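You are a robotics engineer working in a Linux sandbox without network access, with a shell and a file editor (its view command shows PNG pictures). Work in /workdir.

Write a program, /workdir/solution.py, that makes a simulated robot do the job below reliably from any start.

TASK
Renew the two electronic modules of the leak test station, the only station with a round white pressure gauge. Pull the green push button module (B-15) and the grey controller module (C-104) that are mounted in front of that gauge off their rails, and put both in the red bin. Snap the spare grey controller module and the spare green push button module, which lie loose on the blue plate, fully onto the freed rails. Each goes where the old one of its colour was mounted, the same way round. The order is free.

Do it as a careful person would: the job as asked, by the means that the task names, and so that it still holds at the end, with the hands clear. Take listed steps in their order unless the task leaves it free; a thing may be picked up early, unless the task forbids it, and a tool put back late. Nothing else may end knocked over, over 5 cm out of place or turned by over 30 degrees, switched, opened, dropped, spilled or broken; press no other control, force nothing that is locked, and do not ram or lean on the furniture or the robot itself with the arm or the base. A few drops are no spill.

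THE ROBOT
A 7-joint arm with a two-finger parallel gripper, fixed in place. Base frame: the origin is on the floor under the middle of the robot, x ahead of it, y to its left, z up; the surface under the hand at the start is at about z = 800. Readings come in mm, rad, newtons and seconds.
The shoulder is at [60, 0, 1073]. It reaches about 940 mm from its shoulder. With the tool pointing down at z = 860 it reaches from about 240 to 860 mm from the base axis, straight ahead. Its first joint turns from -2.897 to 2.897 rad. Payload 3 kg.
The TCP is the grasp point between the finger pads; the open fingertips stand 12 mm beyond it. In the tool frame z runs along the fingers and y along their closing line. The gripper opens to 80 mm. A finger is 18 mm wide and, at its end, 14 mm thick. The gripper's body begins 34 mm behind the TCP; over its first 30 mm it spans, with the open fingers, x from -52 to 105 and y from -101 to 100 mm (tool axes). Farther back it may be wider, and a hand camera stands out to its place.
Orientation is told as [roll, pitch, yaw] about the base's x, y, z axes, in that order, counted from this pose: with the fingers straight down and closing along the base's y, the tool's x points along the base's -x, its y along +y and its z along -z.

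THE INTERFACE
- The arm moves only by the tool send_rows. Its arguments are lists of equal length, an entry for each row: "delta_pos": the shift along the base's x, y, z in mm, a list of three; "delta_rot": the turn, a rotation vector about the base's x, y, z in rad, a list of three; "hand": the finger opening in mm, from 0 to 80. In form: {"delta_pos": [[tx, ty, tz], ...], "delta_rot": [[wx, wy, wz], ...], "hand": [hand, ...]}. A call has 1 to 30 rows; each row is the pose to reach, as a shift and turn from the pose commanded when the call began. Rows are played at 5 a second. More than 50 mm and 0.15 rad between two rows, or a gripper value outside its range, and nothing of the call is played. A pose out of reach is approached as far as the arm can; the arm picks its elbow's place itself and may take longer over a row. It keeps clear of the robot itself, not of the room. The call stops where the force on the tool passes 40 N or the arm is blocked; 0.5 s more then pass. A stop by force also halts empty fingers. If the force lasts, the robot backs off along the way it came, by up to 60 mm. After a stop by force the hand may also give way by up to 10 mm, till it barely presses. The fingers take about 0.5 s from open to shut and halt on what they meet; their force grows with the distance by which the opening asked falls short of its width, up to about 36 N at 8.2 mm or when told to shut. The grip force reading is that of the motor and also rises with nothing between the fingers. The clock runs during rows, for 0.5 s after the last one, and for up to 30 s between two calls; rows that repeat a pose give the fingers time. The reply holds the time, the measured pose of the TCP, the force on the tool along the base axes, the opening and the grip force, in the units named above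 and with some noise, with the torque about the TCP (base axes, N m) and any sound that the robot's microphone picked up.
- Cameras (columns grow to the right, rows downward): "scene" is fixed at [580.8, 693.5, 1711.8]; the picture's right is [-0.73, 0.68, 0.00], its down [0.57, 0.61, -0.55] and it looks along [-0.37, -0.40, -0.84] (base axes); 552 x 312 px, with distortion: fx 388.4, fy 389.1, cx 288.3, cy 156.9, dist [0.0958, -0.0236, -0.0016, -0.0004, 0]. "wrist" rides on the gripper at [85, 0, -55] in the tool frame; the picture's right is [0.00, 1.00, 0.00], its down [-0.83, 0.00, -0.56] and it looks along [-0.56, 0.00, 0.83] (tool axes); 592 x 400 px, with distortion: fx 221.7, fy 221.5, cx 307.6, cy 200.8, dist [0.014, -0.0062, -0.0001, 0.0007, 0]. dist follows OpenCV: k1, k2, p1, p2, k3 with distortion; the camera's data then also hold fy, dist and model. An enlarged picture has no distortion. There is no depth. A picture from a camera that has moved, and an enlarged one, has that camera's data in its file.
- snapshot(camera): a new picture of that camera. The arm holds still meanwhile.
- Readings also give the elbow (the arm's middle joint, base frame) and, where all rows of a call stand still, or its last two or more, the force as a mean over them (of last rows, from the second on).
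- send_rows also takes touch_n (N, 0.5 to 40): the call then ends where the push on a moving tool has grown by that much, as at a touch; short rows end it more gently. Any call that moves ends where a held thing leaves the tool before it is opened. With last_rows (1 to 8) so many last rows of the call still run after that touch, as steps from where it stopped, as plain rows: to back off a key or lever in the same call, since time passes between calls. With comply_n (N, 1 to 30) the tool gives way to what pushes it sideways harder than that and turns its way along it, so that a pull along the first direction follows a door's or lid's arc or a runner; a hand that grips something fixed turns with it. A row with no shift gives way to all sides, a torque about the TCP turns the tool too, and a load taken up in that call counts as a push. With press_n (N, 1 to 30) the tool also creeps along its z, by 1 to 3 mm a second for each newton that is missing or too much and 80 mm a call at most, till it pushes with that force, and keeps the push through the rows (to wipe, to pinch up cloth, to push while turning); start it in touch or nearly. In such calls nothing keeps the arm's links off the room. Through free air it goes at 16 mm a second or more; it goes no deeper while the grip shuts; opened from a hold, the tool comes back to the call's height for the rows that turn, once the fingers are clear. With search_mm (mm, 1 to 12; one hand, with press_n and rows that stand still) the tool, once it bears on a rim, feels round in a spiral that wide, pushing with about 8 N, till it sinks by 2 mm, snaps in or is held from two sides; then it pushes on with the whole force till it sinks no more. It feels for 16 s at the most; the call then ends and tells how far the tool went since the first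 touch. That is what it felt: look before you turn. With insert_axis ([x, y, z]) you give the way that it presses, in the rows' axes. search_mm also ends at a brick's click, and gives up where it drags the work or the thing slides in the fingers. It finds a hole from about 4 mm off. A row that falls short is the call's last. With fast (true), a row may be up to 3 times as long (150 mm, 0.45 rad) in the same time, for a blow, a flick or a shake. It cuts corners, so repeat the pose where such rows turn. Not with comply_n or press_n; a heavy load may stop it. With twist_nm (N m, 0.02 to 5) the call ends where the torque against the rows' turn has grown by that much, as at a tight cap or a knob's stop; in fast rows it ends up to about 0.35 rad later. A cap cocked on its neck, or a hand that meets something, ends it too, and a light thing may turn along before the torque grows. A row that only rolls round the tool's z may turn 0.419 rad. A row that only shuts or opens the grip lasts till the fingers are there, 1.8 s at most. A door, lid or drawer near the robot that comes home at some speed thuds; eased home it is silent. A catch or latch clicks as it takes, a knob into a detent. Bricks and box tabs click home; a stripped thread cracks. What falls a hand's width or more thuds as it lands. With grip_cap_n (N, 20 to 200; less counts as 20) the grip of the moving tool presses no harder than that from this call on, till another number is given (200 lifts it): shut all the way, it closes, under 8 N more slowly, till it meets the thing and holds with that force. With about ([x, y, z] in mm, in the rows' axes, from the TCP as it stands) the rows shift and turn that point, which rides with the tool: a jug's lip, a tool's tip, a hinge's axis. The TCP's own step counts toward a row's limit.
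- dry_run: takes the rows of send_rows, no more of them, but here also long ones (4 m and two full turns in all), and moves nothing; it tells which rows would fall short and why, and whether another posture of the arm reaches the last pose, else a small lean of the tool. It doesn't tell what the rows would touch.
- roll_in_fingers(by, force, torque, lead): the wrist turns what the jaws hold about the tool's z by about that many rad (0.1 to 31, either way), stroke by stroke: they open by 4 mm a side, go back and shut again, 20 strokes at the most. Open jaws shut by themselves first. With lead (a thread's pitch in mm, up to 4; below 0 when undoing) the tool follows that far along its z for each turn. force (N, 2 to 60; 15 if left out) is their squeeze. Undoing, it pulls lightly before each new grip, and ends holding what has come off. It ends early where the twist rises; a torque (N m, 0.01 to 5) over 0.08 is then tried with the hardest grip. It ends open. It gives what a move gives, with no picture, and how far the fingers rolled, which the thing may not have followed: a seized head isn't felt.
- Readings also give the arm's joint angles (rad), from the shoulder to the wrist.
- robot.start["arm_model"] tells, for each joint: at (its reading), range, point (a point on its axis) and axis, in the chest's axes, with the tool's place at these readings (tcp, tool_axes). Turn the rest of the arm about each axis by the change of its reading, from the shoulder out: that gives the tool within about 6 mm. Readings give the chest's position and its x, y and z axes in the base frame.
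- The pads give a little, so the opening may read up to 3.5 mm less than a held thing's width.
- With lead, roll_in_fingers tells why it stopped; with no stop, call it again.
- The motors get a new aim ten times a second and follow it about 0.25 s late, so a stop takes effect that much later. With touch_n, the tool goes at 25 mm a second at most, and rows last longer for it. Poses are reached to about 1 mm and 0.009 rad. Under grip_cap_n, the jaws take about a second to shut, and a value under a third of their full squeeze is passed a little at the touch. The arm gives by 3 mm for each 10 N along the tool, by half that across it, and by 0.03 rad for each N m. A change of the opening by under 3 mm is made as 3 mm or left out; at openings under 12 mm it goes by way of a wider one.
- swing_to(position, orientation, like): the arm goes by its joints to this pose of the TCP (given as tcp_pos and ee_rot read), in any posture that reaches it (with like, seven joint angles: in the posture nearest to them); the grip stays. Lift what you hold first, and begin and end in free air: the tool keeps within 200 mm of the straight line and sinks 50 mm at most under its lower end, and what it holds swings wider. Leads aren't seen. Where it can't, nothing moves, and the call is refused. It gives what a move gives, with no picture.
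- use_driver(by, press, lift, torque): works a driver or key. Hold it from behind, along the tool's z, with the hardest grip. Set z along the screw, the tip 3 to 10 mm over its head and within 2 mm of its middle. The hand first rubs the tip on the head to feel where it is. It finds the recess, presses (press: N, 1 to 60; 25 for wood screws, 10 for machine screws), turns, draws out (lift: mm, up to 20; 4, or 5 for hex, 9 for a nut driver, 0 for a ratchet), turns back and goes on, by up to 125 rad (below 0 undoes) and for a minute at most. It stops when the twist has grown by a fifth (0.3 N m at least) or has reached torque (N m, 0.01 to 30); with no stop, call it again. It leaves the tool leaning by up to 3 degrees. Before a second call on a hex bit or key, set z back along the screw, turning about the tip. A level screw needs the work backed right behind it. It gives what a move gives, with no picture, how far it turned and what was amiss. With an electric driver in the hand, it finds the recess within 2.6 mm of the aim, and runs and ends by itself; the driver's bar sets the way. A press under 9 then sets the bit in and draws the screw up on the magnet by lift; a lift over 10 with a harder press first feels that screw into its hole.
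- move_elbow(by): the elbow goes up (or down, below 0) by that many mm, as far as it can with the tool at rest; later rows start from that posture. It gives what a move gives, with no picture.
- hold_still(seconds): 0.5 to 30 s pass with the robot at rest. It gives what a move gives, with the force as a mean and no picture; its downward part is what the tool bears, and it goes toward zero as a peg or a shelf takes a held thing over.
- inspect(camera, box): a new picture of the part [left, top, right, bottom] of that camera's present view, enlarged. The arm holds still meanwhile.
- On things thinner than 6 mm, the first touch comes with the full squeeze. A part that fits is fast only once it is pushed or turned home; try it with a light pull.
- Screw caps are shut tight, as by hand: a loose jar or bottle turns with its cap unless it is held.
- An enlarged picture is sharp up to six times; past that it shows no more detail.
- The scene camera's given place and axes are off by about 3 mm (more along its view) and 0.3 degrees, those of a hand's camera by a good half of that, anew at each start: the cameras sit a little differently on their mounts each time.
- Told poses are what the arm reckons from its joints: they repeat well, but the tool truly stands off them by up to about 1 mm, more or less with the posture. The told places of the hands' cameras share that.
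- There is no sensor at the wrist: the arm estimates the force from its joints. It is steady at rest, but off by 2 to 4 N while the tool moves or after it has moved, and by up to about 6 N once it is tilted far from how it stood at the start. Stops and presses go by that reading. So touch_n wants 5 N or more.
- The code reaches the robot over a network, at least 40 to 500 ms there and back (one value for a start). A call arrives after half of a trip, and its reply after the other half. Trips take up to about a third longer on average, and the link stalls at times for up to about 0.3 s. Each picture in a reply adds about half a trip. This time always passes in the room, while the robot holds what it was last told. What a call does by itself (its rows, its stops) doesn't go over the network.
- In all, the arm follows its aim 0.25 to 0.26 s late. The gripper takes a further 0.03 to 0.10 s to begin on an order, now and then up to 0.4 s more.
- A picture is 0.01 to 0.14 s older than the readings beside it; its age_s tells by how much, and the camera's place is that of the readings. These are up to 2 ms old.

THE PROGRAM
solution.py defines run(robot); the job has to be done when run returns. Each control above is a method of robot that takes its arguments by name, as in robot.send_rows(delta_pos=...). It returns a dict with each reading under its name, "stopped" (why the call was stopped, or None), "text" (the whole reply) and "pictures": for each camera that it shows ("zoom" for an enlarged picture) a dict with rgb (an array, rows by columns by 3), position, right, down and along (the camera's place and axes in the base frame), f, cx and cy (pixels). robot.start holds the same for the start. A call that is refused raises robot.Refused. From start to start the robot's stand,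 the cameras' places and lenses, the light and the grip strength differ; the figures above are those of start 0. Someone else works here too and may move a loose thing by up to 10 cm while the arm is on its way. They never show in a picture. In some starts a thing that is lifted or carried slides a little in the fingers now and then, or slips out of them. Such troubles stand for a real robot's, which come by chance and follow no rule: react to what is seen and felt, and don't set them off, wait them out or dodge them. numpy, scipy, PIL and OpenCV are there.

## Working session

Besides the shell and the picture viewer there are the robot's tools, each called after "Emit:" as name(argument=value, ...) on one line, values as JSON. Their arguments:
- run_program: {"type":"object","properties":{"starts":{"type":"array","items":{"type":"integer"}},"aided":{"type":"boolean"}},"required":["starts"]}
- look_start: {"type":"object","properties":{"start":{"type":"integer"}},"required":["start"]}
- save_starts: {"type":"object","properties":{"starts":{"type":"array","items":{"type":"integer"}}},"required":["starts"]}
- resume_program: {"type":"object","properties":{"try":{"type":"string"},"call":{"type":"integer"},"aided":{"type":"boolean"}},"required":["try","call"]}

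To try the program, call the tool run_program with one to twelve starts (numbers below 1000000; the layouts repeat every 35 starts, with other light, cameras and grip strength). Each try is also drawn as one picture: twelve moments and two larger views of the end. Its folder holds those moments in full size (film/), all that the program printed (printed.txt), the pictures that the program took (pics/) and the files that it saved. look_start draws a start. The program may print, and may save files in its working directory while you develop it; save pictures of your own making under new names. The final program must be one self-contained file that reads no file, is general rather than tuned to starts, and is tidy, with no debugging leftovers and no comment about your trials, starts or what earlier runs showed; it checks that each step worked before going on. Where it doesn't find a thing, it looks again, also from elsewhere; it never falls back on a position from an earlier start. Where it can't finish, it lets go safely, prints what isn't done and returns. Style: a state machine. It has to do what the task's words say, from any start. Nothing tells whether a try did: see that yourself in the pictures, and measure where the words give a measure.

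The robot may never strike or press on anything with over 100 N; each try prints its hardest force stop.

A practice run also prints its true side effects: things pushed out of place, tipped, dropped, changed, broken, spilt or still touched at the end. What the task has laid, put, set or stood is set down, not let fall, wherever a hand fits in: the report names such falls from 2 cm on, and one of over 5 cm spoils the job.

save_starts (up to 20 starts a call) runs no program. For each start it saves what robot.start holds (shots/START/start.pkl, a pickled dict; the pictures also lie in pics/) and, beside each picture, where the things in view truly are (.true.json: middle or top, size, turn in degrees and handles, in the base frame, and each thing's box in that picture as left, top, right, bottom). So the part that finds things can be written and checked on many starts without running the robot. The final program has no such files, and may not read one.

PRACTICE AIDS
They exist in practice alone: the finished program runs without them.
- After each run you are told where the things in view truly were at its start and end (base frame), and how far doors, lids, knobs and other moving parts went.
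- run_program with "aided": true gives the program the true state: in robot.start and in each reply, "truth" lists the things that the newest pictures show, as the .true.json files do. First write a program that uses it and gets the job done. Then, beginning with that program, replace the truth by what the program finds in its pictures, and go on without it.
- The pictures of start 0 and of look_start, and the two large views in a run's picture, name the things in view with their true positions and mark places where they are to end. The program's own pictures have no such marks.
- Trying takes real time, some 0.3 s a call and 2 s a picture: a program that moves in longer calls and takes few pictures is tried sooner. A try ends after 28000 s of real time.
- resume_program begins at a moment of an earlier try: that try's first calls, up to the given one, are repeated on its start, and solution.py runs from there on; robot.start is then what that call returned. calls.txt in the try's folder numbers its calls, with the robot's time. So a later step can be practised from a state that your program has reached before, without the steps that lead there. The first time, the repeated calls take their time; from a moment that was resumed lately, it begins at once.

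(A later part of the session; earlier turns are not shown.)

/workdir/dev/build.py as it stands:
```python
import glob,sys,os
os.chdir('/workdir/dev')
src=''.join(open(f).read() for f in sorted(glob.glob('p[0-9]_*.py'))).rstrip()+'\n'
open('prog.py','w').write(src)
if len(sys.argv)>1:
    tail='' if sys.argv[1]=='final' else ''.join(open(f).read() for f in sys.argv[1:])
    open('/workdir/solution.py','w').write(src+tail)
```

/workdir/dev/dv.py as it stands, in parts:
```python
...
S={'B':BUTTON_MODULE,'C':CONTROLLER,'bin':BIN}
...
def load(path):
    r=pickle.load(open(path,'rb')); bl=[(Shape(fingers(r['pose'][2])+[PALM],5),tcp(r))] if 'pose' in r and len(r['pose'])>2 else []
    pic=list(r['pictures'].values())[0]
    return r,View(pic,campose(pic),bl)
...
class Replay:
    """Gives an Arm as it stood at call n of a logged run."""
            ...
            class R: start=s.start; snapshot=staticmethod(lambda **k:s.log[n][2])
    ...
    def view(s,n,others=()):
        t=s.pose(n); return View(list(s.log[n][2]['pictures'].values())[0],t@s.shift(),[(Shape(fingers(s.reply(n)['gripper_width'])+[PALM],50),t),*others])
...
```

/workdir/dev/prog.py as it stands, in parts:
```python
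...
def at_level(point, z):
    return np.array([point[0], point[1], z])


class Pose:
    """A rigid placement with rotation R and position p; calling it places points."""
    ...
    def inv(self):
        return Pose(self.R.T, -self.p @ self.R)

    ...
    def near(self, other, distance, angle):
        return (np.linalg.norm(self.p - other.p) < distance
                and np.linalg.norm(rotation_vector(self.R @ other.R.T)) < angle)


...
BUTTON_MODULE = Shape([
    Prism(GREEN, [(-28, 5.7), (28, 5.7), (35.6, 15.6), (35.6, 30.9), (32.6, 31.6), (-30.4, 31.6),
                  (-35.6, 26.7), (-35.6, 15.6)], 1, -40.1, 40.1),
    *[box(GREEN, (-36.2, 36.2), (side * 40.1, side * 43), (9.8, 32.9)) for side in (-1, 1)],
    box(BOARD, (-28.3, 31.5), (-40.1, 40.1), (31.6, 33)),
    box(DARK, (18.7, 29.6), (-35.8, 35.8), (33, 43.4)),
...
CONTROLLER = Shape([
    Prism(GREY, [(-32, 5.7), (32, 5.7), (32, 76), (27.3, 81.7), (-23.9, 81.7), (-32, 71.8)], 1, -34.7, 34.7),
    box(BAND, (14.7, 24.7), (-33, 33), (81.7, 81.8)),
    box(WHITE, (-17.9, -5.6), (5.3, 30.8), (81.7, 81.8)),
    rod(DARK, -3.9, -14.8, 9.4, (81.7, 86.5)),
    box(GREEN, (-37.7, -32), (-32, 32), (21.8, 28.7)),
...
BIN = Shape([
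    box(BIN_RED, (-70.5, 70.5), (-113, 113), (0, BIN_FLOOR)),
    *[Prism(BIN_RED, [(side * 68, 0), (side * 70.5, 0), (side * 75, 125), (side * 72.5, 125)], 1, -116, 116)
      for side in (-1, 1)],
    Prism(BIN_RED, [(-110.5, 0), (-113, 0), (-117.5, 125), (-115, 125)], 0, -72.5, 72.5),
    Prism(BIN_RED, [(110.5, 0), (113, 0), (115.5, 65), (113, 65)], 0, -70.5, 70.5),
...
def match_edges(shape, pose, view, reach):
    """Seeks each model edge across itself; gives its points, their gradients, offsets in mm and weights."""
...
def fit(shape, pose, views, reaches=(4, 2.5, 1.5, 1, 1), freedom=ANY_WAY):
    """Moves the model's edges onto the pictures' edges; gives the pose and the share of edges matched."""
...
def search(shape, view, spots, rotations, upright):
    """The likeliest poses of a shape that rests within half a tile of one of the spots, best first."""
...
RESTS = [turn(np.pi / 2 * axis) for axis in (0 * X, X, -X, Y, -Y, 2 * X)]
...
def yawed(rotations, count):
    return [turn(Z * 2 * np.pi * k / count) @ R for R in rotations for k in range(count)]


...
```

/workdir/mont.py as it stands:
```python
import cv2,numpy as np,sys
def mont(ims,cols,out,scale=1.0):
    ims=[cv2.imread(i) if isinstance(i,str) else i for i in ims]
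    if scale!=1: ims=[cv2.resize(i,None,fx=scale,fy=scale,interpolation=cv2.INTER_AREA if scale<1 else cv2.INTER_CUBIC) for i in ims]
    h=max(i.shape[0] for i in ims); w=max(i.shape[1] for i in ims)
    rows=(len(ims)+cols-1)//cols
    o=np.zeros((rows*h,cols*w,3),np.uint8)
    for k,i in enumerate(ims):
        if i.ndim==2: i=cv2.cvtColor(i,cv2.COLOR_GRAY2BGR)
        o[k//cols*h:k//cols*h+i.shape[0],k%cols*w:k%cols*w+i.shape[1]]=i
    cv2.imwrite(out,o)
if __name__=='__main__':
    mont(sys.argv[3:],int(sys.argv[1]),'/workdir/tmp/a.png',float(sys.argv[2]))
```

```bash
cd /workdir/dev; cat > t20.py <<'E'
from dv import *
import re
part=int(sys.argv[1]); out=[]; cnt=0
for d in sorted(glob.glob('/workdir/runs/02[34]_*')):
    run=d[14:]; r=Replay(run); st=pickle.load(open(d+'/states.pkl','rb')); keys=sorted(st)
    for l in open(d+'/trace.txt'):
        m=re.match(r'  #(\d+) examine \[([^\]]*)\]',l)
        if not m: continue
        cnt+=1
        if cnt%2!=part: continue
        n=int(m.group(1)); S=st[next((k for k in keys if k[0]>=n),None)]; k=S['cur']
        if run=='024_start9' and n>130: k=1
        bench=Pose(*S['bench']); W=Pose(p=(681,154,876))@bench.inv; mid=W.inv(np.array(m.group(2).split(),float)); sh=[BUTTON_MODULE,CONTROLLER][k//2]
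        ns=[i for i in range(n,n-6,-1) if r.log[i][0]=='inspect'][:2]
        oth=[(BIN,Pose(*S['bin']))]+[([BUTTON_MODULE,CONTROLLER][i//2],Pose(*S['mods'][i][0])) for i in range(4) if i!=k]
        vs=[r.view(i,oth) for i in ns]; x=W(mid)[0]
        spots=[at_level(mid,800.)]*int(x<600)+[at_level(mid,876.)]*int(x>500)
        starts=[p for v in vs for p in search(sh,v,spots,yawed(RESTS,20),upright=False)[:8]]
        res=[]
        for s in starts:
            P,q=fit(sh,s,vs,(10,7,5,3,2,1.5,1.3,1.3))
            qs=[fit(sh,P,[v],(2,1.3,1.3))[1] for v in vs]
            fr=[len(match_edges(sh,P,v,1.3)[0])/len(sh.points) for v in vs]
            res.append((q,np.mean(qs),P,fr))
        res.sort(key=lambda t:-t[1]); b=res[0]
        o=next((t for t in res if not t[2].near(b[2],12,.3)),None)
        f=lambda t:'q%.2f m%.2f vis%s %s up%s'%(t[0],t[1],np.round(t[3],2),W(t[2](sh.middle)).round(0),t[2].R[2].round(1))
        print(run[2:],n,'BC'[k//2],'NONE' if 'None' in l else '',f(b),'| 2nd',o and f(o),flush=True)
E
(timeout 570 python3 t20.py 0 > a.txt & timeout 570 python3 t20.py 1 > b.txt; wait); cat a.txt b.txt | sed 's/  */ /g; s/\. / /g; s/\.\]/]/g; s/_start/_/' | sort
```

```text
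3_2 134 C q0.70 m0.72 vis[0.24 0.36] [ 408 -240 838] up[-1 0 0] | 2nd q0.53 m0.59 vis[0.17 0.29] [ 407 -240 833] up[ 1 -0 -0]
3_2 158 C q0.83 m0.84 vis[0.53 0.54] [446 179 842] up[-0 0 1] | 2nd q0.47 m0.56 vis[0.43 0.42] [451 180 840] up[ 0 -0 -1]
3_2 75 B q0.83 m0.84 vis[0.41 0.4 ] [451 34 824] up[ 0 -0 1] | 2nd q0.57 m0.61 vis[0.28 0.32] [452 34 816] up[-0.1 0 -1 ]
3_4 47 B q0.78 m0.79 vis[0.36 0.26] [ 400 -115 827] up[ 0 -0 1] | 2nd q0.41 m0.47 vis[0.35 0.27] [404 -99 816] up[ 0 -0.1 1 ]
3_4 71 B q0.63 m0.68 vis[0.29 0.37] [492 57 841] up[-0 -1 -0] | 2nd q0.52 m0.55 vis[0.28 0.37] [492 57 841] up[ 0 1 -0]
3_5 132 B q0.84 m0.86 vis[0.41 0.38] [469 39 824] up[ 0 -0 1] | 2nd q0.61 m0.63 vis[0.28 0.32] [470 39 818] up[-0.1 0 -1 ]
3_5 190 C q0.73 m0.74 vis[0.47 0.28] [458 89 831] up[ 1 -0 -0.1] | 2nd q0.56 m0.61 vis[0.42 0.28] [461 92 832] up[1 0 0.1]
3_5 233 C NONE q0.49 m0.54 vis[0.13 0.29] [ 657 -354 804] up[ 0.9 -0 -0.5] | 2nd q0.42 m0.46 vis[0.45 0.47] [ 626 -234 840] up[ 1 0.1 -0.2]
3_5 238 C q0.70 m0.80 vis[0.43 0.45] [ 423 -213 836] up[ 1 0 -0.1] | 2nd q0.54 m0.64 vis[0.3 0.39] [ 423 -212 843] up[ 0.2 -1 -0.2]
3_5 261 C q0.81 m0.83 vis[0.54 0.54] [453 166 842] up[0 0 1] | 2nd q0.46 m0.53 vis[0.5 0.51] [449 166 843] up[-0 -0 -1]
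3_5 286 C q0.82 m0.83 vis[0.54 0.54] [451 166 842] up[0 0 1] | 2nd q0.47 m0.54 vis[0.43 0.42] [454 167 843] up[ 0 -0 -1]
3_5 49 B q0.79 m0.80 vis[0.41 0.39] [693 96 906] up[ 0 -0 1] | 2nd q0.46 m0.47 vis[0.31 0.29] [694 88 883] up[-0.1 -0.4 -0.9]
3_5 79 B q0.76 m0.81 vis[0.41 0.4 ] [528 25 824] up[ 0 -0 1] | 2nd q0.45 m0.48 vis[0.42 0.43] [527 25 824] up[-0 -0 1]
3_7 50 B q0.69 m0.71 vis[0.39 0.39] [696 107 903] up[-0.1 -0 1 ] | 2nd q0.45 m0.48 vis[0.31 0.29] [695 105 887] up[-0 0.2 -1 ]
4_4 325 C q0.78 m0.81 vis[0.31 0.43] [515 129 831] up[ 1 0 -0.1] | 2nd q0.52 m0.55 vis[0.36 0.48] [514 129 837] up[-1 -0 -0.1]
4_4 382 C q0.73 m0.78 vis[0.28 0.47] [461 205 831] up[ 1 0 -0.1] | 2nd q0.55 m0.59 vis[0.28 0.42] [464 205 831] up[ 1 -0 0.1]
4_4 45 B q0.74 m0.77 vis[0.3 0.38] [477 -37 831] up[-0.6 -0 0.8] | 2nd q0.47 m0.49 vis[0.28 0.38] [477 -45 836] up[-0.8 -0.1 0.5]
4_4 72 B q0.73 m0.79 vis[0.27 0.29] [334 91 823] up[-0 -0 -1] | 2nd q0.69 m0.75 vis[0.27 0.29] [334 91 823] up[ 0 0 -1]
4_7 107 B q0.70 m0.73 vis[0.39 0.4 ] [629 108 899] up[ 0.1 -0 1 ] | 2nd q0.37 m0.43 vis[0.27 0.27] [617 105 902] up[ 1 -0.1 0.2]
4_7 195 C q0.62 m0.70 vis[0.25 0.47] [411 -25 831] up[ 1 0 -0.1] | 2nd q0.55 m0.56 vis[0.33 0.39] [415 -25 831] up[ 1 -0 0.1]
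4_7 222 C q0.68 m0.79 vis[0.54 0.54] [450 181 842] up[-0 0 1] | 2nd q0.47 m0.51 vis[0.5 0.51] [447 182 836] up[-0.1 0 -1 ]
4_7 51 B q0.71 m0.75 vis[0.39 0.39] [694 107 904] up[ 0 -0 1] | 2nd q0.45 m0.46 vis[0.31 0.29] [696 102 881] up[ 0 0.3 -1 ]
4_8 132 C q0.52 m0.71 vis[0.47 0.52] [427 49 834] up[-0 1 0] | 2nd q0.36 m0.42 vis[0.44 0.48] [428 48 834] up[ 0 -1 0.1]
4_8 48 B q0.56 m0.68 vis[0.32 0.32] [ 425 -193 827] up[ 0 -0 -1] | 2nd q0.54 m0.66 vis[0.32 0.32] [ 425 -193 827] up[-0 0 -1]
4_8 74 B q0.58 m0.78 vis[0.41 0.4 ] [451 41 823] up[-0 0 1] | 2nd q0.44 m0.52 vis[0.29 0.32] [451 42 820] up[ 0.1 -0 -1 ]
```

```bash
cd /workdir && ls -la dev && wc -l dev/p*.py
```

```text
total 348
drwxr-xr-x 3 agent agent  4096 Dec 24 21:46 .
drwxr-xr-x 9 agent agent  4096 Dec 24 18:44 ..
-rw-r--r-- 1 agent agent   609 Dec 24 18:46 PB.json
-rw-r--r-- 1 agent agent   351 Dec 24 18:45 PC.json
-rw-r--r-- 1 agent agent   152 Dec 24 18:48 PH.json
-rw-r--r-- 1 agent agent  1754 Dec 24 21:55 a.txt
-rw-r--r-- 1 agent agent  1885 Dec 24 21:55 b.txt
-rw-r--r-- 1 agent agent  1019 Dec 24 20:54 brief.py
-rw-r--r-- 1 agent agent   319 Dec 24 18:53 build.py
-rw-r--r-- 1 agent agent   501 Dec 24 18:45 c.txt
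-rw-r--r-- 1 agent agent  2549 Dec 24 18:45 calib.py
-rw-r--r-- 1 agent agent  1742 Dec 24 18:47 calibH.py
-rw-r--r-- 1 agent agent   605 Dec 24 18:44 data.py
-rw-r--r-- 1 agent agent  2684 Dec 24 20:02 dv.py
-rw-r--r-- 1 agent agent   170 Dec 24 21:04 ed.py
-rw-r--r-- 1 agent agent  9922 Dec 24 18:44 geo.py
-rw-r--r-- 1 agent agent  3186 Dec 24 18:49 models.py
-rw-r--r-- 1 agent agent  1224 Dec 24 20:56 off.py
drwxr-xr-x 2 agent agent  4096 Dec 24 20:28 old
-rw-r--r-- 1 agent agent  5825 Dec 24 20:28 p1_geometry.py
-rw-r--r-- 1 agent agent  4126 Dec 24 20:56 p2_models.py
-rw-r--r-- 1 agent agent 13982 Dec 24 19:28 p3_vision.py
-rw-r--r-- 1 agent agent  8258 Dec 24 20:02 p4_arm.py
-rw-r--r-- 1 agent agent  8389 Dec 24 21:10 p5_plan.py
-rw-r--r-- 1 agent agent 28140 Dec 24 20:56 p6_job.py
-rw-r--r-- 1 agent agent 68720 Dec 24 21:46 prog.py
-rw-r--r-- 1 agent agent   655 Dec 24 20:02 rep.py
-rw-r--r-- 1 agent agent   606 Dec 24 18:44 t1.py
-rw-r--r-- 1 agent agent   717 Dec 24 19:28 t10.py
-rw-r--r-- 1 agent agent   435 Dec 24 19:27 t11.py
-rw-r--r-- 1 agent agent   863 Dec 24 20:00 t12.py
-rw-r--r-- 1 agent agent   461 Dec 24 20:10 t13.py
-rw-r--r-- 1 agent agent   320 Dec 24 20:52 t14.py
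-rw-r--r-- 1 agent agent  1105 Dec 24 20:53 t15.py
-rw-r--r-- 1 agent agent   899 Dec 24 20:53 t16.py
-rw-r--r-- 1 agent agent   828 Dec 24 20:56 t17.py
-rw-r--r-- 1 agent agent   712 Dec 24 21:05 t18.py
-rw-r--r-- 1 agent agent  1817 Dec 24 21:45 t19.py
-rw-r--r-- 1 agent agent  1704 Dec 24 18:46 t2.py
-rw-r--r-- 1 agent agent  1680 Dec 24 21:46 t20.py
-rw-r--r-- 1 agent agent   279 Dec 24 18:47 t3.py
-rw-r--r-- 1 agent agent   721 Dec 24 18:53 t4.py
-rw-r--r-- 1 agent agent   756 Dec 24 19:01 t5.py
-rw-r--r-- 1 agent agent   586 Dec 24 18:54 t6.py
-rw-r--r-- 1 agent agent   416 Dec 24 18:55 t7.py
-rw-r--r-- 1 agent agent   498 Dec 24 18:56 t8.py
-rw-r--r-- 1 agent agent   546 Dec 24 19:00 t9.py
-rw-r--r-- 1 agent agent    43 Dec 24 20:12 x_all.py
-rw-r--r-- 1 agent agent  1436 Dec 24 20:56 x_drop.py
-rw-r--r-- 1 agent agent   396 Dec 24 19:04 x_dry.py
-rw-r--r-- 1 agent agent  6010 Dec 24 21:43 x_log.py
-rw-r--r-- 1 agent agent   787 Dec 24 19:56 x_t1.py
-rw-r--r-- 1 agent agent   790 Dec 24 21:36 x_t2.py
   155 dev/p1_geometry.py
    83 dev/p2_models.py
   266 dev/p3_vision.py
   194 dev/p4_arm.py
   171 dev/p5_plan.py
   599 dev/p6_job.py
  1468 dev/prog.py
  2936 total
```

```bash
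cd /workdir/dev && cat p1_geometry.py p2_models.py
```

```text
"""Renews the push button module and the controller module of the leak test station.

Things are found by laying simple solid models over the hand camera's pictures.
Lengths are in mm, angles in rad, forces in N.
"""
import itertools
from collections import Counter, namedtuple
from contextlib import suppress

import cv2
import numpy as np
from scipy.ndimage import gaussian_filter
from scipy.spatial import ConvexHull
from scipy.spatial.transform import Rotation

# ---------------------------------------------------------------- geometry

X, Y, Z = np.eye(3)


def turn(vector):
    return Rotation.from_rotvec(vector).as_matrix()


def rotation_vector(matrix):
    return Rotation.from_matrix(matrix).as_rotvec()


def unit(vector):
    return np.asarray(vector, float) / np.linalg.norm(vector)


def bearing(vector):
    return np.arctan2(vector[1], vector[0])


def level_distance(a, b):
    return np.linalg.norm((a - b)[:2])


def at_level(point, z):
    return np.array([point[0], point[1], z])


class Pose:
    """A rigid placement with rotation R and position p; calling it places points."""

    def __init__(self, R=np.eye(3), p=(0, 0, 0)):
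        self.R, self.p = np.array(R, float), np.array(p, float)

    def __call__(self, points):
        return np.asarray(points, float) @ self.R.T + self.p

    def __matmul__(self, other):
        return Pose(self.R @ other.R, self(other.p))

    @property
    def inv(self):
        return Pose(self.R.T, -self.p @ self.R)

    def shifted(self, shift):
        return Pose(self.R, self.p + shift)

    def turned(self, vector, about):
        R = turn(vector)
        return Pose(R @ self.R, R @ (self.p - about) + about)

    def near(self, other, distance, angle):
        return (np.linalg.norm(self.p - other.p) < distance
                and np.linalg.norm(rotation_vector(self.R @ other.R.T)) < angle)


class Prism:
    """A convex outline drawn out from low to high along one axis."""

    def __init__(self, colour, outline, axis, low, high):
        outline = np.array(outline, float)
        n = len(outline)
        sides = (np.roll(outline, -1, 0) - outline)[:, ::-1] * [1, -1]
        outward = np.sign(np.sum(sides * (outline - outline.mean(0)), 1))
        sides *= (outward / np.linalg.norm(sides, axis=1))[:, None]
        i = np.arange(n)
        j = (i + 1) % n
        self.colour = colour
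        self.corners = np.r_[np.insert(outline, axis, low, 1), np.insert(outline, axis, high, 1)]
        self.normals = np.r_[np.insert(sides, axis, 0, 1), [-np.eye(3)[axis], np.eye(3)[axis]]]
        self.offsets = (self.normals @ self.corners.T).max(1)
        self.edges = self.corners[np.r_[np.c_[i, j], np.c_[i, j] + n, np.c_[j, j + n]]]
        self.flanks = self.normals[np.r_[np.c_[i, [n] * n], np.c_[i, [n + 1] * n], np.c_[i, j]]]


def box(colour, x, y, z):
    return Prism(colour, [(x[0], y[0]), (x[1], y[0]), (x[1], y[1]), (x[0], y[1])], 2, *sorted(z))


def rod(colour, x, y, radius, z):
    angles = np.arange(14) * np.pi / 7
    return Prism(colour, np.c_[x + radius * np.cos(angles), y + radius * np.sin(angles)], 2, *z)


class Shape:
    """A rigid thing made of prisms, with points strung along its edges."""

    def __init__(self, parts, spacing=2.):
        self.parts, self.spacing = parts, spacing
        self.colours = np.array([part.colour for part in parts], float)
        self.corners, self.normals, self.offsets, edges, flanks = (
            np.concatenate([getattr(part, name) for part in parts])
            for name in ('corners', 'normals', 'offsets', 'edges', 'flanks'))
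        self.firsts = np.cumsum([0] + [len(part.offsets) for part in parts[:-1]])
        self.middle = (self.corners.min(0) + self.corners.max(0)) / 2
        self.radius = np.linalg.norm(self.corners - self.middle, axis=1).max()
        spans = edges[:, 1] - edges[:, 0]
        lengths = np.linalg.norm(spans, axis=1)
        counts = np.round(lengths / spacing).astype(int)
        edge = np.repeat(np.arange(len(edges)), counts)
        shares = np.concatenate([(np.arange(count) + .5) / count for count in counts if count])
        self.points = edges[edge, 0] + spans[edge] * shares[:, None]
        self.tangents = spans[edge] / lengths[edge, None]
        self.flanks = flanks[edge]

    def cast(self, origin, rays):
        """Where each ray first hits, in ray lengths (inf for a miss), and which part."""
        slope = np.float32(self.normals @ rays.T)
        slope[np.abs(slope) < 1e-7] = 1e-7
        t = np.float32(self.offsets - self.normals @ origin)[:, None] / slope
        enter = np.maximum.reduceat(np.where(slope < 0, t, -np.inf), self.firsts)
        leave = np.minimum.reduceat(np.where(slope > 0, t, np.inf), self.firsts)
        enter[(enter >= leave) | (enter <= 0)] = np.inf
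        return enter.min(0), enter.argmin(0)

    def gap(self, points):
        """The least distance of the points from the shape; negative inside it."""
        points = points[np.linalg.norm(points - self.middle, axis=1) < self.radius + 30]
        heights = self.normals @ points.T - self.offsets[:, None]
        return np.maximum.reduceat(heights, self.firsts).min(initial=30)

    def bottom(self, pose):
        return pose(self.corners)[:, 2].min()

    def stood(self, R, spot):
        """The pose with rotation R that has the shape's middle over the spot and its bottom on it."""
        pose = Pose(R, spot - R @ self.middle)
        return pose.shifted(Z * (spot[2] - self.bottom(pose)))


def clearance(shape, pose, others):
    """The least distance between a placed shape and some other (shape, pose) pairs."""
    least = np.inf
    for other, place in others:
        relative = place.inv @ pose
        least = min(least, other.gap(relative(shape.points)), shape.gap(relative.inv(other.points)))
    return least


# ---------------------------------------------------------------- models
# A module's axes: z up from its feet, x to its back, y along its rail.

GREEN, BOARD, LIME = (45, 84, 64), (6, 32, 15), (5, 75, 42)
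RED, BIN_RED, PLUM = (108, 22, 13), (66, 5, 4), (42, 27, 30)
DARK, GREY, WHITE, BAND = (31, 32, 31), (82, 85, 82), (125, 126, 123), (28, 43, 52)


def feet(colour, inner, reach):
    """The ribs that clasp the rail."""
    return [box(colour, (-inner - 4.8, -inner), (-reach, reach), (0, 5.7)),
            box(colour, (inner, inner + 4.8), (-reach, -5.3), (0, 5.7)),
            box(colour, (inner, inner + 4.8), (5.3, reach), (0, 5.7))]


BUTTON_MODULE = Shape([
    Prism(GREEN, [(-28, 5.7), (28, 5.7), (35.6, 15.6), (35.6, 30.9), (32.6, 31.6), (-30.4, 31.6),
                  (-35.6, 26.7), (-35.6, 15.6)], 1, -40.1, 40.1),
    *[box(GREEN, (-36.2, 36.2), (side * 40.1, side * 43), (9.8, 32.9)) for side in (-1, 1)],
    box(BOARD, (-28.3, 31.5), (-40.1, 40.1), (31.6, 33)),
    box(DARK, (18.7, 29.6), (-35.8, 35.8), (33, 43.4)),
    box(PLUM, (-15.5, -2.4), (-33.8, -15.2), (33, 45.9)),
    *[box(DARK, (-16.5, -1.3), (y - 7.6, y + 7.6), (33, 38.8)) for y in (0, 22.9)],
    rod(RED, -8.9, 0, 6.7, (38.8, 46.3)),
    rod(LIME, -8.9, 22.9, 6.7, (38.8, 46.3)),
    rod(DARK, 8.5, -20, 4.2, (33, 49.1)),
    rod(RED, 8.5, -31, 3.1, (33, 45)),
    *feet(GREEN, 18.4, 40)])

CONTROLLER = Shape([
    Prism(GREY, [(-32, 5.7), (32, 5.7), (32, 76), (27.3, 81.7), (-23.9, 81.7), (-32, 71.8)], 1, -34.7, 34.7),
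    box(BAND, (14.7, 24.7), (-33, 33), (81.7, 81.8)),
    box(WHITE, (-17.9, -5.6), (5.3, 30.8), (81.7, 81.8)),
    rod(DARK, -3.9, -14.8, 9.4, (81.7, 86.5)),
    box(GREEN, (-37.7, -32), (-32, 32), (21.8, 28.7)),
    *feet(GREY, 18.8, 33)])

BIN_FLOOR = 4
BIN = Shape([
    box(BIN_RED, (-70.5, 70.5), (-113, 113), (0, BIN_FLOOR)),
    *[Prism(BIN_RED, [(side * 68, 0), (side * 70.5, 0), (side * 75, 125), (side * 72.5, 125)], 1, -116, 116)
      for side in (-1, 1)],
    Prism(BIN_RED, [(-110.5, 0), (-113, 0), (-117.5, 125), (-115, 125)], 0, -72.5, 72.5),
    Prism(BIN_RED, [(110.5, 0), (113, 0), (115.5, 65), (113, 65)], 0, -70.5, 70.5),
    *[box(BIN_RED, (side * 62, side * 72.5), (113.5, 117), (65, 125)) for side in (-1, 1)],
    box(BIN_RED, (-69, 69), (-114, -105), (109, 117))], spacing=4)


def furniture(edge, depth):
    """What the hand has to keep off, from between the mounts: the plate, the table and the fittings on it."""
    wide = (-1200, 1200)
    return Shape([box(GREY, (-600, edge), wide, (depth - 50, depth)),
                  box(GREY, (edge, 400), wide, (depth, -2)),
                  Prism(GREY, [(77, 0), (135, 96), (400, 96), (400, 0)], 1, *wide),     # air hoses
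                  box(GREY, (160, 400), wide, (0, 250)),                                # gauge and test head
                  box(GREY, (50, 400), (-31, 400), (0, 72)),                            # valves
                  box(GREY, (-55, 50), (82, 110), (0, 78)),                             # power unit
                  box(GREY, (60, 400), (-175, -105), (0, 22)),                          # terminal box
                  box(GREY, (-20, 400), (-1200, -175), (0, 90))], 15)                   # next station


def fingers(opening):
    parts = []
    for side in (-1, 1):
        pad, plate, back, base, knee, elbow = side * (opening / 2 + np.array([.2, 9, 14.4, 11.7, 15.4, 26]))
        parts += [box(DARK, (-9.3, 9.3), (pad, plate), (-4.8, 10)),
                  box(WHITE, (-9.3, 9.3), (plate, back), (-4.8, 10)),
                  Prism(WHITE, [(plate, -4.8), (back, -4.8), (elbow, -20.5), (knee, -20.5)], 0, -9.3, 9.3),
                  box(WHITE, (-10.3, 10.3), (base, elbow), (-36, -23.5))]
    return parts


PALM = box(WHITE, (-21, 21), (-101, 101), (-105, -34))
WRIST = [Prism(DARK, [(76, -63), (96, -50), (110, -70), (90, -84)], 1, -18, 18),
         box(DARK, (21, 90), (-8, 8), (-95, -72)),
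         box(DARK, (-52, -21), (-20, 20), (-82, -46)),
         box(WHITE, (-50, 50), (-50, 50), (-260, -105))]


def hand(opening):
    return Shape(fingers(opening) + [PALM] + WRIST, spacing=5)
```

```bash
cd /workdir/dev && cat p3_vision.py
```

```text
# ---------------------------------------------------------------- vision

def tone(rgb):
    return np.log(np.float32(rgb) + 12)


class View:
    """A picture without distortion, its camera, and the (shape, pose) pairs that may hide things in it."""

    def __init__(self, picture, pose, blockers=()):
        self.pose, self.blockers = pose, list(blockers)
        self.focus = np.array([picture['f'], picture.get('fy', picture['f'])], float)
        self.centre = np.array([picture['cx'], picture['cy']], float)
        self.rgb = np.ascontiguousarray(picture['rgb'])
        if 'dist' in picture:
            camera = np.r_[np.c_[np.diag(self.focus), self.centre], [Z]]
            self.rgb = cv2.undistort(self.rgb, camera, np.array(picture['dist'], float))
        self.size = np.array(self.rgb.shape[1::-1])

    def project(self, points):
        local = self.pose.inv(points)
        return local[..., :2] / np.maximum(local[..., 2:], 1) * self.focus + self.centre

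    def rays(self, pixels):
        return np.insert((pixels - self.centre) / self.focus, 2, 1, -1) @ self.pose.R.T

    def at_height(self, pixels, z):
        rays = self.rays(pixels)
        return self.pose.p + rays * (z - self.pose.p[2]) / np.minimum(rays[..., 2:], -1e-3)

    def scale(self, points):
        """Millimetres per pixel at these points."""
        return self.pose.inv(points)[..., 2] / self.focus[0]

    def shows(self, points):
        pixels = self.project(points)
        return np.all((pixels > 4) & (pixels < self.size - 5), -1)

    def cast(self, shape, pose, rays):
        return shape.cast(pose.inv(self.pose.p), rays @ pose.R)

    def blocked_at(self, rays):
        return np.min([np.full(len(rays), np.inf)] + [self.cast(*other, rays)[0] for other in self.blockers], 0)


def visible_edges(shape, pose, view):
    """The edge points in view: their places, their pixels and the edges' normals in the picture."""
    points = pose(shape.points)
    facing = np.einsum('nij,nj->ni', shape.flanks, shape.points - pose.inv(view.pose.p)) < 0
    sharp = np.sum(shape.flanks[:, 0] * shape.flanks[:, 1], 1) < .85
    keep = np.flatnonzero((facing[:, 0] ^ facing[:, 1] | facing[:, 0] & sharp) & view.shows(points))
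    rays = points[keep] - view.pose.p
    keep = keep[view.cast(shape, pose, rays)[0] > 1 - .5 / np.linalg.norm(rays, axis=1)]
    pixels = view.project(points[keep])
    along = view.project(points[keep] + .1 * shape.tangents[keep] @ pose.R.T) - pixels
    return points[keep], pixels, along[:, ::-1] * [1, -1] / (np.linalg.norm(along, axis=1)[:, None] + 1e-9)


def match_edges(shape, pose, view, reach):
    """Seeks each model edge across itself; gives its points, their gradients, offsets in mm and weights."""
    points, pixels, normals = visible_edges(shape, pose, view)
    free = view.blocked_at(points - view.pose.p) > 1
    points, pixels, normals = points[free], pixels[free], normals[free]
    if len(points) < 10:
        return np.zeros((0, 3)), np.zeros((0, 3)), np.zeros(0), np.zeros(0)
    scale = view.scale(points)
    across = .6 * normals / scale[:, None]
    (before, first), (after, second) = (view.cast(shape, pose, view.rays(pixels + side * across))
                                        for side in (-1, 1))
    expected = (tone(shape.colours[second]) - tone(shape.colours[first])) * np.isfinite(before + after)[:, None]
    contrast = np.linalg.norm(expected, axis=1)[:, None]

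    pitch = max(reach / 8 / np.median(scale), .5)
    steps = np.arange(-13, 14) * pitch
    image = cv2.GaussianBlur(tone(view.rgb), (0, 0), max(.9 * pitch, .6))
    lines = pixels[:, None] + steps[:, None] * normals[:, None]
    profile = np.mean([cv2.remap(image, np.float32(lines + side * across[:, None, ::-1] * [1, -1]), None,
                                 cv2.INTER_LINEAR, borderMode=cv2.BORDER_REPLICATE) for side in (-1, 0, 1)], 0)
    change = profile[:, 2:] - profile[:, :-2]
    strength = np.where(contrast > .6, np.einsum('nkc,nc->nk', change, expected / (contrast + 1e-9)).clip(0),
                        np.linalg.norm(change, axis=2))
    left, middle, right, steps = strength[:, :-2], strength[:, 1:-1], strength[:, 2:], steps[2:-2]
    merit = (middle >= left) * (middle > right) * np.sqrt(middle) * np.exp(-(steps / (8 * pitch)) ** 2)
    best = merit.argmax(1)
    a, b, c = (values[np.arange(len(best)), best] for values in (left, middle, right))
    offsets = (steps[best] + pitch * np.clip(.5 * (a - c) / (a - 2 * b + c - 1e-9), -.5, .5)) * scale
    weights = np.clip((b - .03) / .1, 0, 1) * (merit.max(1) > 0)
    local = view.pose.inv(points)
    gradients = np.c_[normals, -np.sum(normals * local[:, :2], 1) / local[:, 2]] @ view.pose.R.T
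    return points, gradients, offsets, weights


ANY_WAY = np.eye(6)     # rows of shift and turn that a fit may combine
SHIFTING, STANDING = ANY_WAY[:3], ANY_WAY[[0, 1, 2, 5]]
SEEN, SURE = .52, .72     # shares of matched edges


def fit(shape, pose, views, reaches=(4, 2.5, 1.5, 1, 1), freedom=ANY_WAY):
    """Moves the model's edges onto the pictures' edges; gives the pose and the share of edges matched."""
    for reach in reaches:
        about = pose(shape.middle)
        points, gradients, offsets, weights = map(
            np.concatenate, zip(*(match_edges(shape, pose, view, reach) for view in views)))
        if len(points) < 30:
            return pose, 0.
        J = np.c_[gradients, np.cross(points - about, gradients) / shape.radius] @ freedom.T @ freedom
        misses = offsets
        for width in (1, .7, .5, .35, .3, .3):
            trust = weights / (1 + (misses / (width * reach)) ** 2) ** 2
            step = np.linalg.solve(J.T @ (J * trust[:, None]) + .5 * np.eye(6), J.T @ (offsets * trust))
            misses = offsets - J @ step
        pose = pose.turned(step[3:] / shape.radius, about).shifted(step[:3])
    return pose, np.mean(weights * np.exp(-.5 * (misses / (.4 * reach)) ** 2))


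TILE = 100


def likelihood(image, colour):
    """How likely a surface of this colour gives each pixel's tone, in any shade and with any sheen."""
    total = weights = 0
    for shade, (sheen, share) in itertools.product(np.linspace(-1, 1, 11), ((0, 6), (12, 2), (30, 1), (55, 1))):
        weight = share * np.exp(-.5 * (shade / .45) ** 2)
        miss = image - tone(np.multiply(colour, np.exp(shade)) + sheen)
        total, weights = total + weight * np.exp(-.5 * np.sum(miss ** 2, 2) / .13 ** 2), weights + weight
    return total / weights / (2.5 * .13) ** 3


class Evidence:
    """Coarse maps of a view that tell how well a shape's colours and edges suit each place."""
    MARGIN = 64

    def __init__(self, shape, view, spots):
        self.shape, self.view = Shape(shape.parts, 2 * shape.spacing), view
        scale, ground = np.median(view.scale(spots)), np.min(spots, 0)[2]
        size = np.round(view.size / max(min(shape.radius / 22, 5) / scale, 1)).astype(int)
        self.cell = view.size / size
        self.area = self.cell.prod() * scale ** 2
        image = tone(cv2.resize(view.rgb, size, interpolation=cv2.INTER_AREA))
        bins = np.int32((image - tone(0)) / .2)
        counts = np.zeros((16, 16, 16))
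        np.add.at(counts, tuple(bins.T), 1 / (size.prod() * .2 ** 3))
        common = gaussian_filter(counts, .6)[tuple(bins.T)].T + .02
        suits = {colour: np.log(.2 + .8 * likelihood(image, colour) / common).clip(max=2)
                 for colour in {part.colour for part in shape.parts}}
        maps = [suits[part.colour] for part in shape.parts]
        gy, gx = np.gradient(image, axis=(0, 1))
        energy = np.sum(gx * gx + gy * gy, 2) + .08 ** 2
        maps += [gaussian_filter(np.sum(term, 2) / energy, .6) for term in (gx * gx - gy * gy, 2 * gx * gy)]
        rays = view.rays(self.pixels(self.grid((0, 0), size)))
        free = (view.blocked_at(rays) * -rays[:, 2] > view.pose.p[2] - ground - 25).reshape(size).T
        self.maps = np.pad(np.float32(maps) * free, [(0, 0)] + [(self.MARGIN, self.MARGIN)] * 2)

    @staticmethod
    def grid(low, high):
        return np.mgrid[low[0]:high[0], low[1]:high[1]].reshape(2, -1).T

    def pixels(self, cells):
        return (cells + .5) * self.cell - .5

    def cells(self, pixels):
        return np.int32(np.floor((pixels + .5) / self.cell))

    def slide(self, pose, span):
        """Slides the shape level by up to span mm to where it suits best; gives the score and the pose."""
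        shape, view, middle = self.shape, self.view, pose(self.shape.middle)
        reach = min(int(span / self.cell[0] / view.scale(middle)), self.MARGIN // 2 - 1)
        outline = self.cells(view.project(pose(shape.corners)).clip(-reach * self.cell, view.size + reach * self.cell))
        cells = self.grid(outline.min(0), outline.max(0))
        depth, parts = view.cast(shape, pose, view.rays(self.pixels(cells)))
        cells, parts = cells[np.isfinite(depth)], parts[np.isfinite(depth)]
        _, pixels, normals = visible_edges(shape, pose, view)
        edges = self.cells(pixels)
        windows = np.lib.stride_tricks.sliding_window_view(self.maps, (2 * reach + 1,) * 2, (1, 2))
        (u, v), (eu, ev) = cells.T + self.MARGIN - reach, edges.T + self.MARGIN - reach
        nx, ny = np.float32(normals.T)
        colour = windows[parts, v, u].sum(0) * self.area
        lines = (np.tensordot(nx * nx - ny * ny, windows[-2, ev, eu], 1)
                 + np.tensordot(2 * nx * ny, windows[-1, ev, eu], 1)) * shape.spacing
        scores = colour / 12 + lines
        shift = np.array(np.unravel_index(scores.argmax(), scores.shape))[::-1] - reach
        return scores.max(), pose.shifted(view.at_height(view.project(middle) + shift * self.cell, middle[2]) - middle)

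    def climb(self, pose, axes):
        """Improves a pose by small turns about the given axes and steps along the line of sight."""
        score, pose = self.slide(pose, 30)
        for size in (1, 1, .5):
            for axis in [None, *axes]:
                middle = pose(self.shape.middle)
                trials = [pose.shifted(.04 * step * (self.view.pose.p - middle)) if axis is None
                          else pose.turned(.16 * step * axis, middle) for step in (-size, size)]
                score, pose = max([(score, pose)] + [self.slide(trial, 15) for trial in trials],
                                  key=lambda trial: trial[0])
        return score, pose


def distinct(shape, trials, most):
    """The best of some (score, pose) pairs, without near repeats."""
    kept = []
    for score, pose in sorted(trials, key=lambda trial: -trial[0]):
        if len(kept) < most and not any(np.linalg.norm(pose(shape.middle) - other(shape.middle)) < 45
                                        and pose.near(other, np.inf, .4) for _, other in kept):
            kept.append((score, pose))
    return kept


def search(shape, view, spots, rotations, upright):
    """The likeliest poses of a shape that rests within half a tile of one of the spots, best first."""
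    spots = [spot for spot in spots if view.shows(spot + Z * shape.middle[2])]
    if not spots:
        return []
    evidence = Evidence(shape, view, spots)
    trials = [evidence.slide(shape.stood(R, spot), .55 * TILE) for spot in spots for R in rotations]
    trials = [evidence.climb(pose, [Z] if upright else [Z, X, Y])
              for _, pose in distinct(shape, trials, 12 if upright else 40)]
    return [pose for _, pose in distinct(shape, trials, 20)]


DIAL_WIDTH = 39.5
Dial = namedtuple('Dial', 'merit place marked')


def dials(view):
    """Round white patches with a darker hub, best first, placed by their size as if they were the gauge."""
    pale = view.rgb.min(2)
    cells = np.dstack(np.meshgrid(*[np.linspace(-1.4, 1.4, 57)] * 2))
    ring = np.linalg.norm(cells, axis=2)
    found = []
    for level in range(50, 230, 10):
        for contour in cv2.findContours(np.uint8(pale > level), cv2.RETR_LIST, cv2.CHAIN_APPROX_NONE)[0]:
            if len(contour) < 24:
                continue
            centre, axes, angle = cv2.fitEllipse(contour)
            if not min(axes) > max(8, .5 * max(axes)):
                continue
            stretch = turn(Z * np.radians(angle))[:2, :2] * axes / 2
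            rough = np.std(np.linalg.norm((contour[:, 0] - centre) @ np.linalg.inv(stretch).T, axis=1))
            if rough > .07:
                continue
            disc = cv2.remap(pale, np.float32(cells @ stretch.T + centre), None, cv2.INTER_LINEAR)
            disc = disc / max(np.percentile(disc[ring < .85], 75), 1)
            rim, hub = np.median(disc[(ring > 1.15) & (ring < 1.4)]), disc[ring < .2].min()
            rays = view.rays(contour[::1 + len(contour) // 80, 0])
            rays /= np.linalg.norm(rays, axis=1)[:, None]
            distance = DIAL_WIDTH / (np.arccos((rays @ rays.T).min()) + .5 / view.focus[0])
            if rim < .7 and hub < .9 and 200 < distance < 1000:
                marks = cv2.connectedComponents(np.uint8((disc < .8) & (ring < .8)))[0] - 1
                found.append(Dial(2 - rim - hub - 10 * rough, view.pose.p + distance * unit(view.rays(np.array(centre))),
                                  marks >= 4 and hub < .7 and np.median(disc[ring < .8]) > .85))
    distinct = []
    for dial in sorted(found, key=lambda dial: -dial.merit):
        if all(np.linalg.norm(view.project(dial.place) - view.project(other.place)) > 10 for other in distinct):
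            distinct.append(dial)
    return distinct


def plate_points(view, z):
    """Points of the largest blue area in the view, taken to lie at height z."""
    red, green, blue = np.moveaxis(tone(cv2.blur(view.rgb, (3, 3))), 2, 0)
    mask = cv2.morphologyEx(np.uint8((blue - red > .8) & (blue - green > .25)), cv2.MORPH_OPEN, np.ones((5, 5)))
    count, labels, stats, _ = cv2.connectedComponentsWithStats(mask)
    if count < 2:
        return np.zeros((0, 3))
    return view.at_height(np.argwhere(labels == 1 + stats[1:, cv2.CC_STAT_AREA].argmax())[:, ::-1], z)
```

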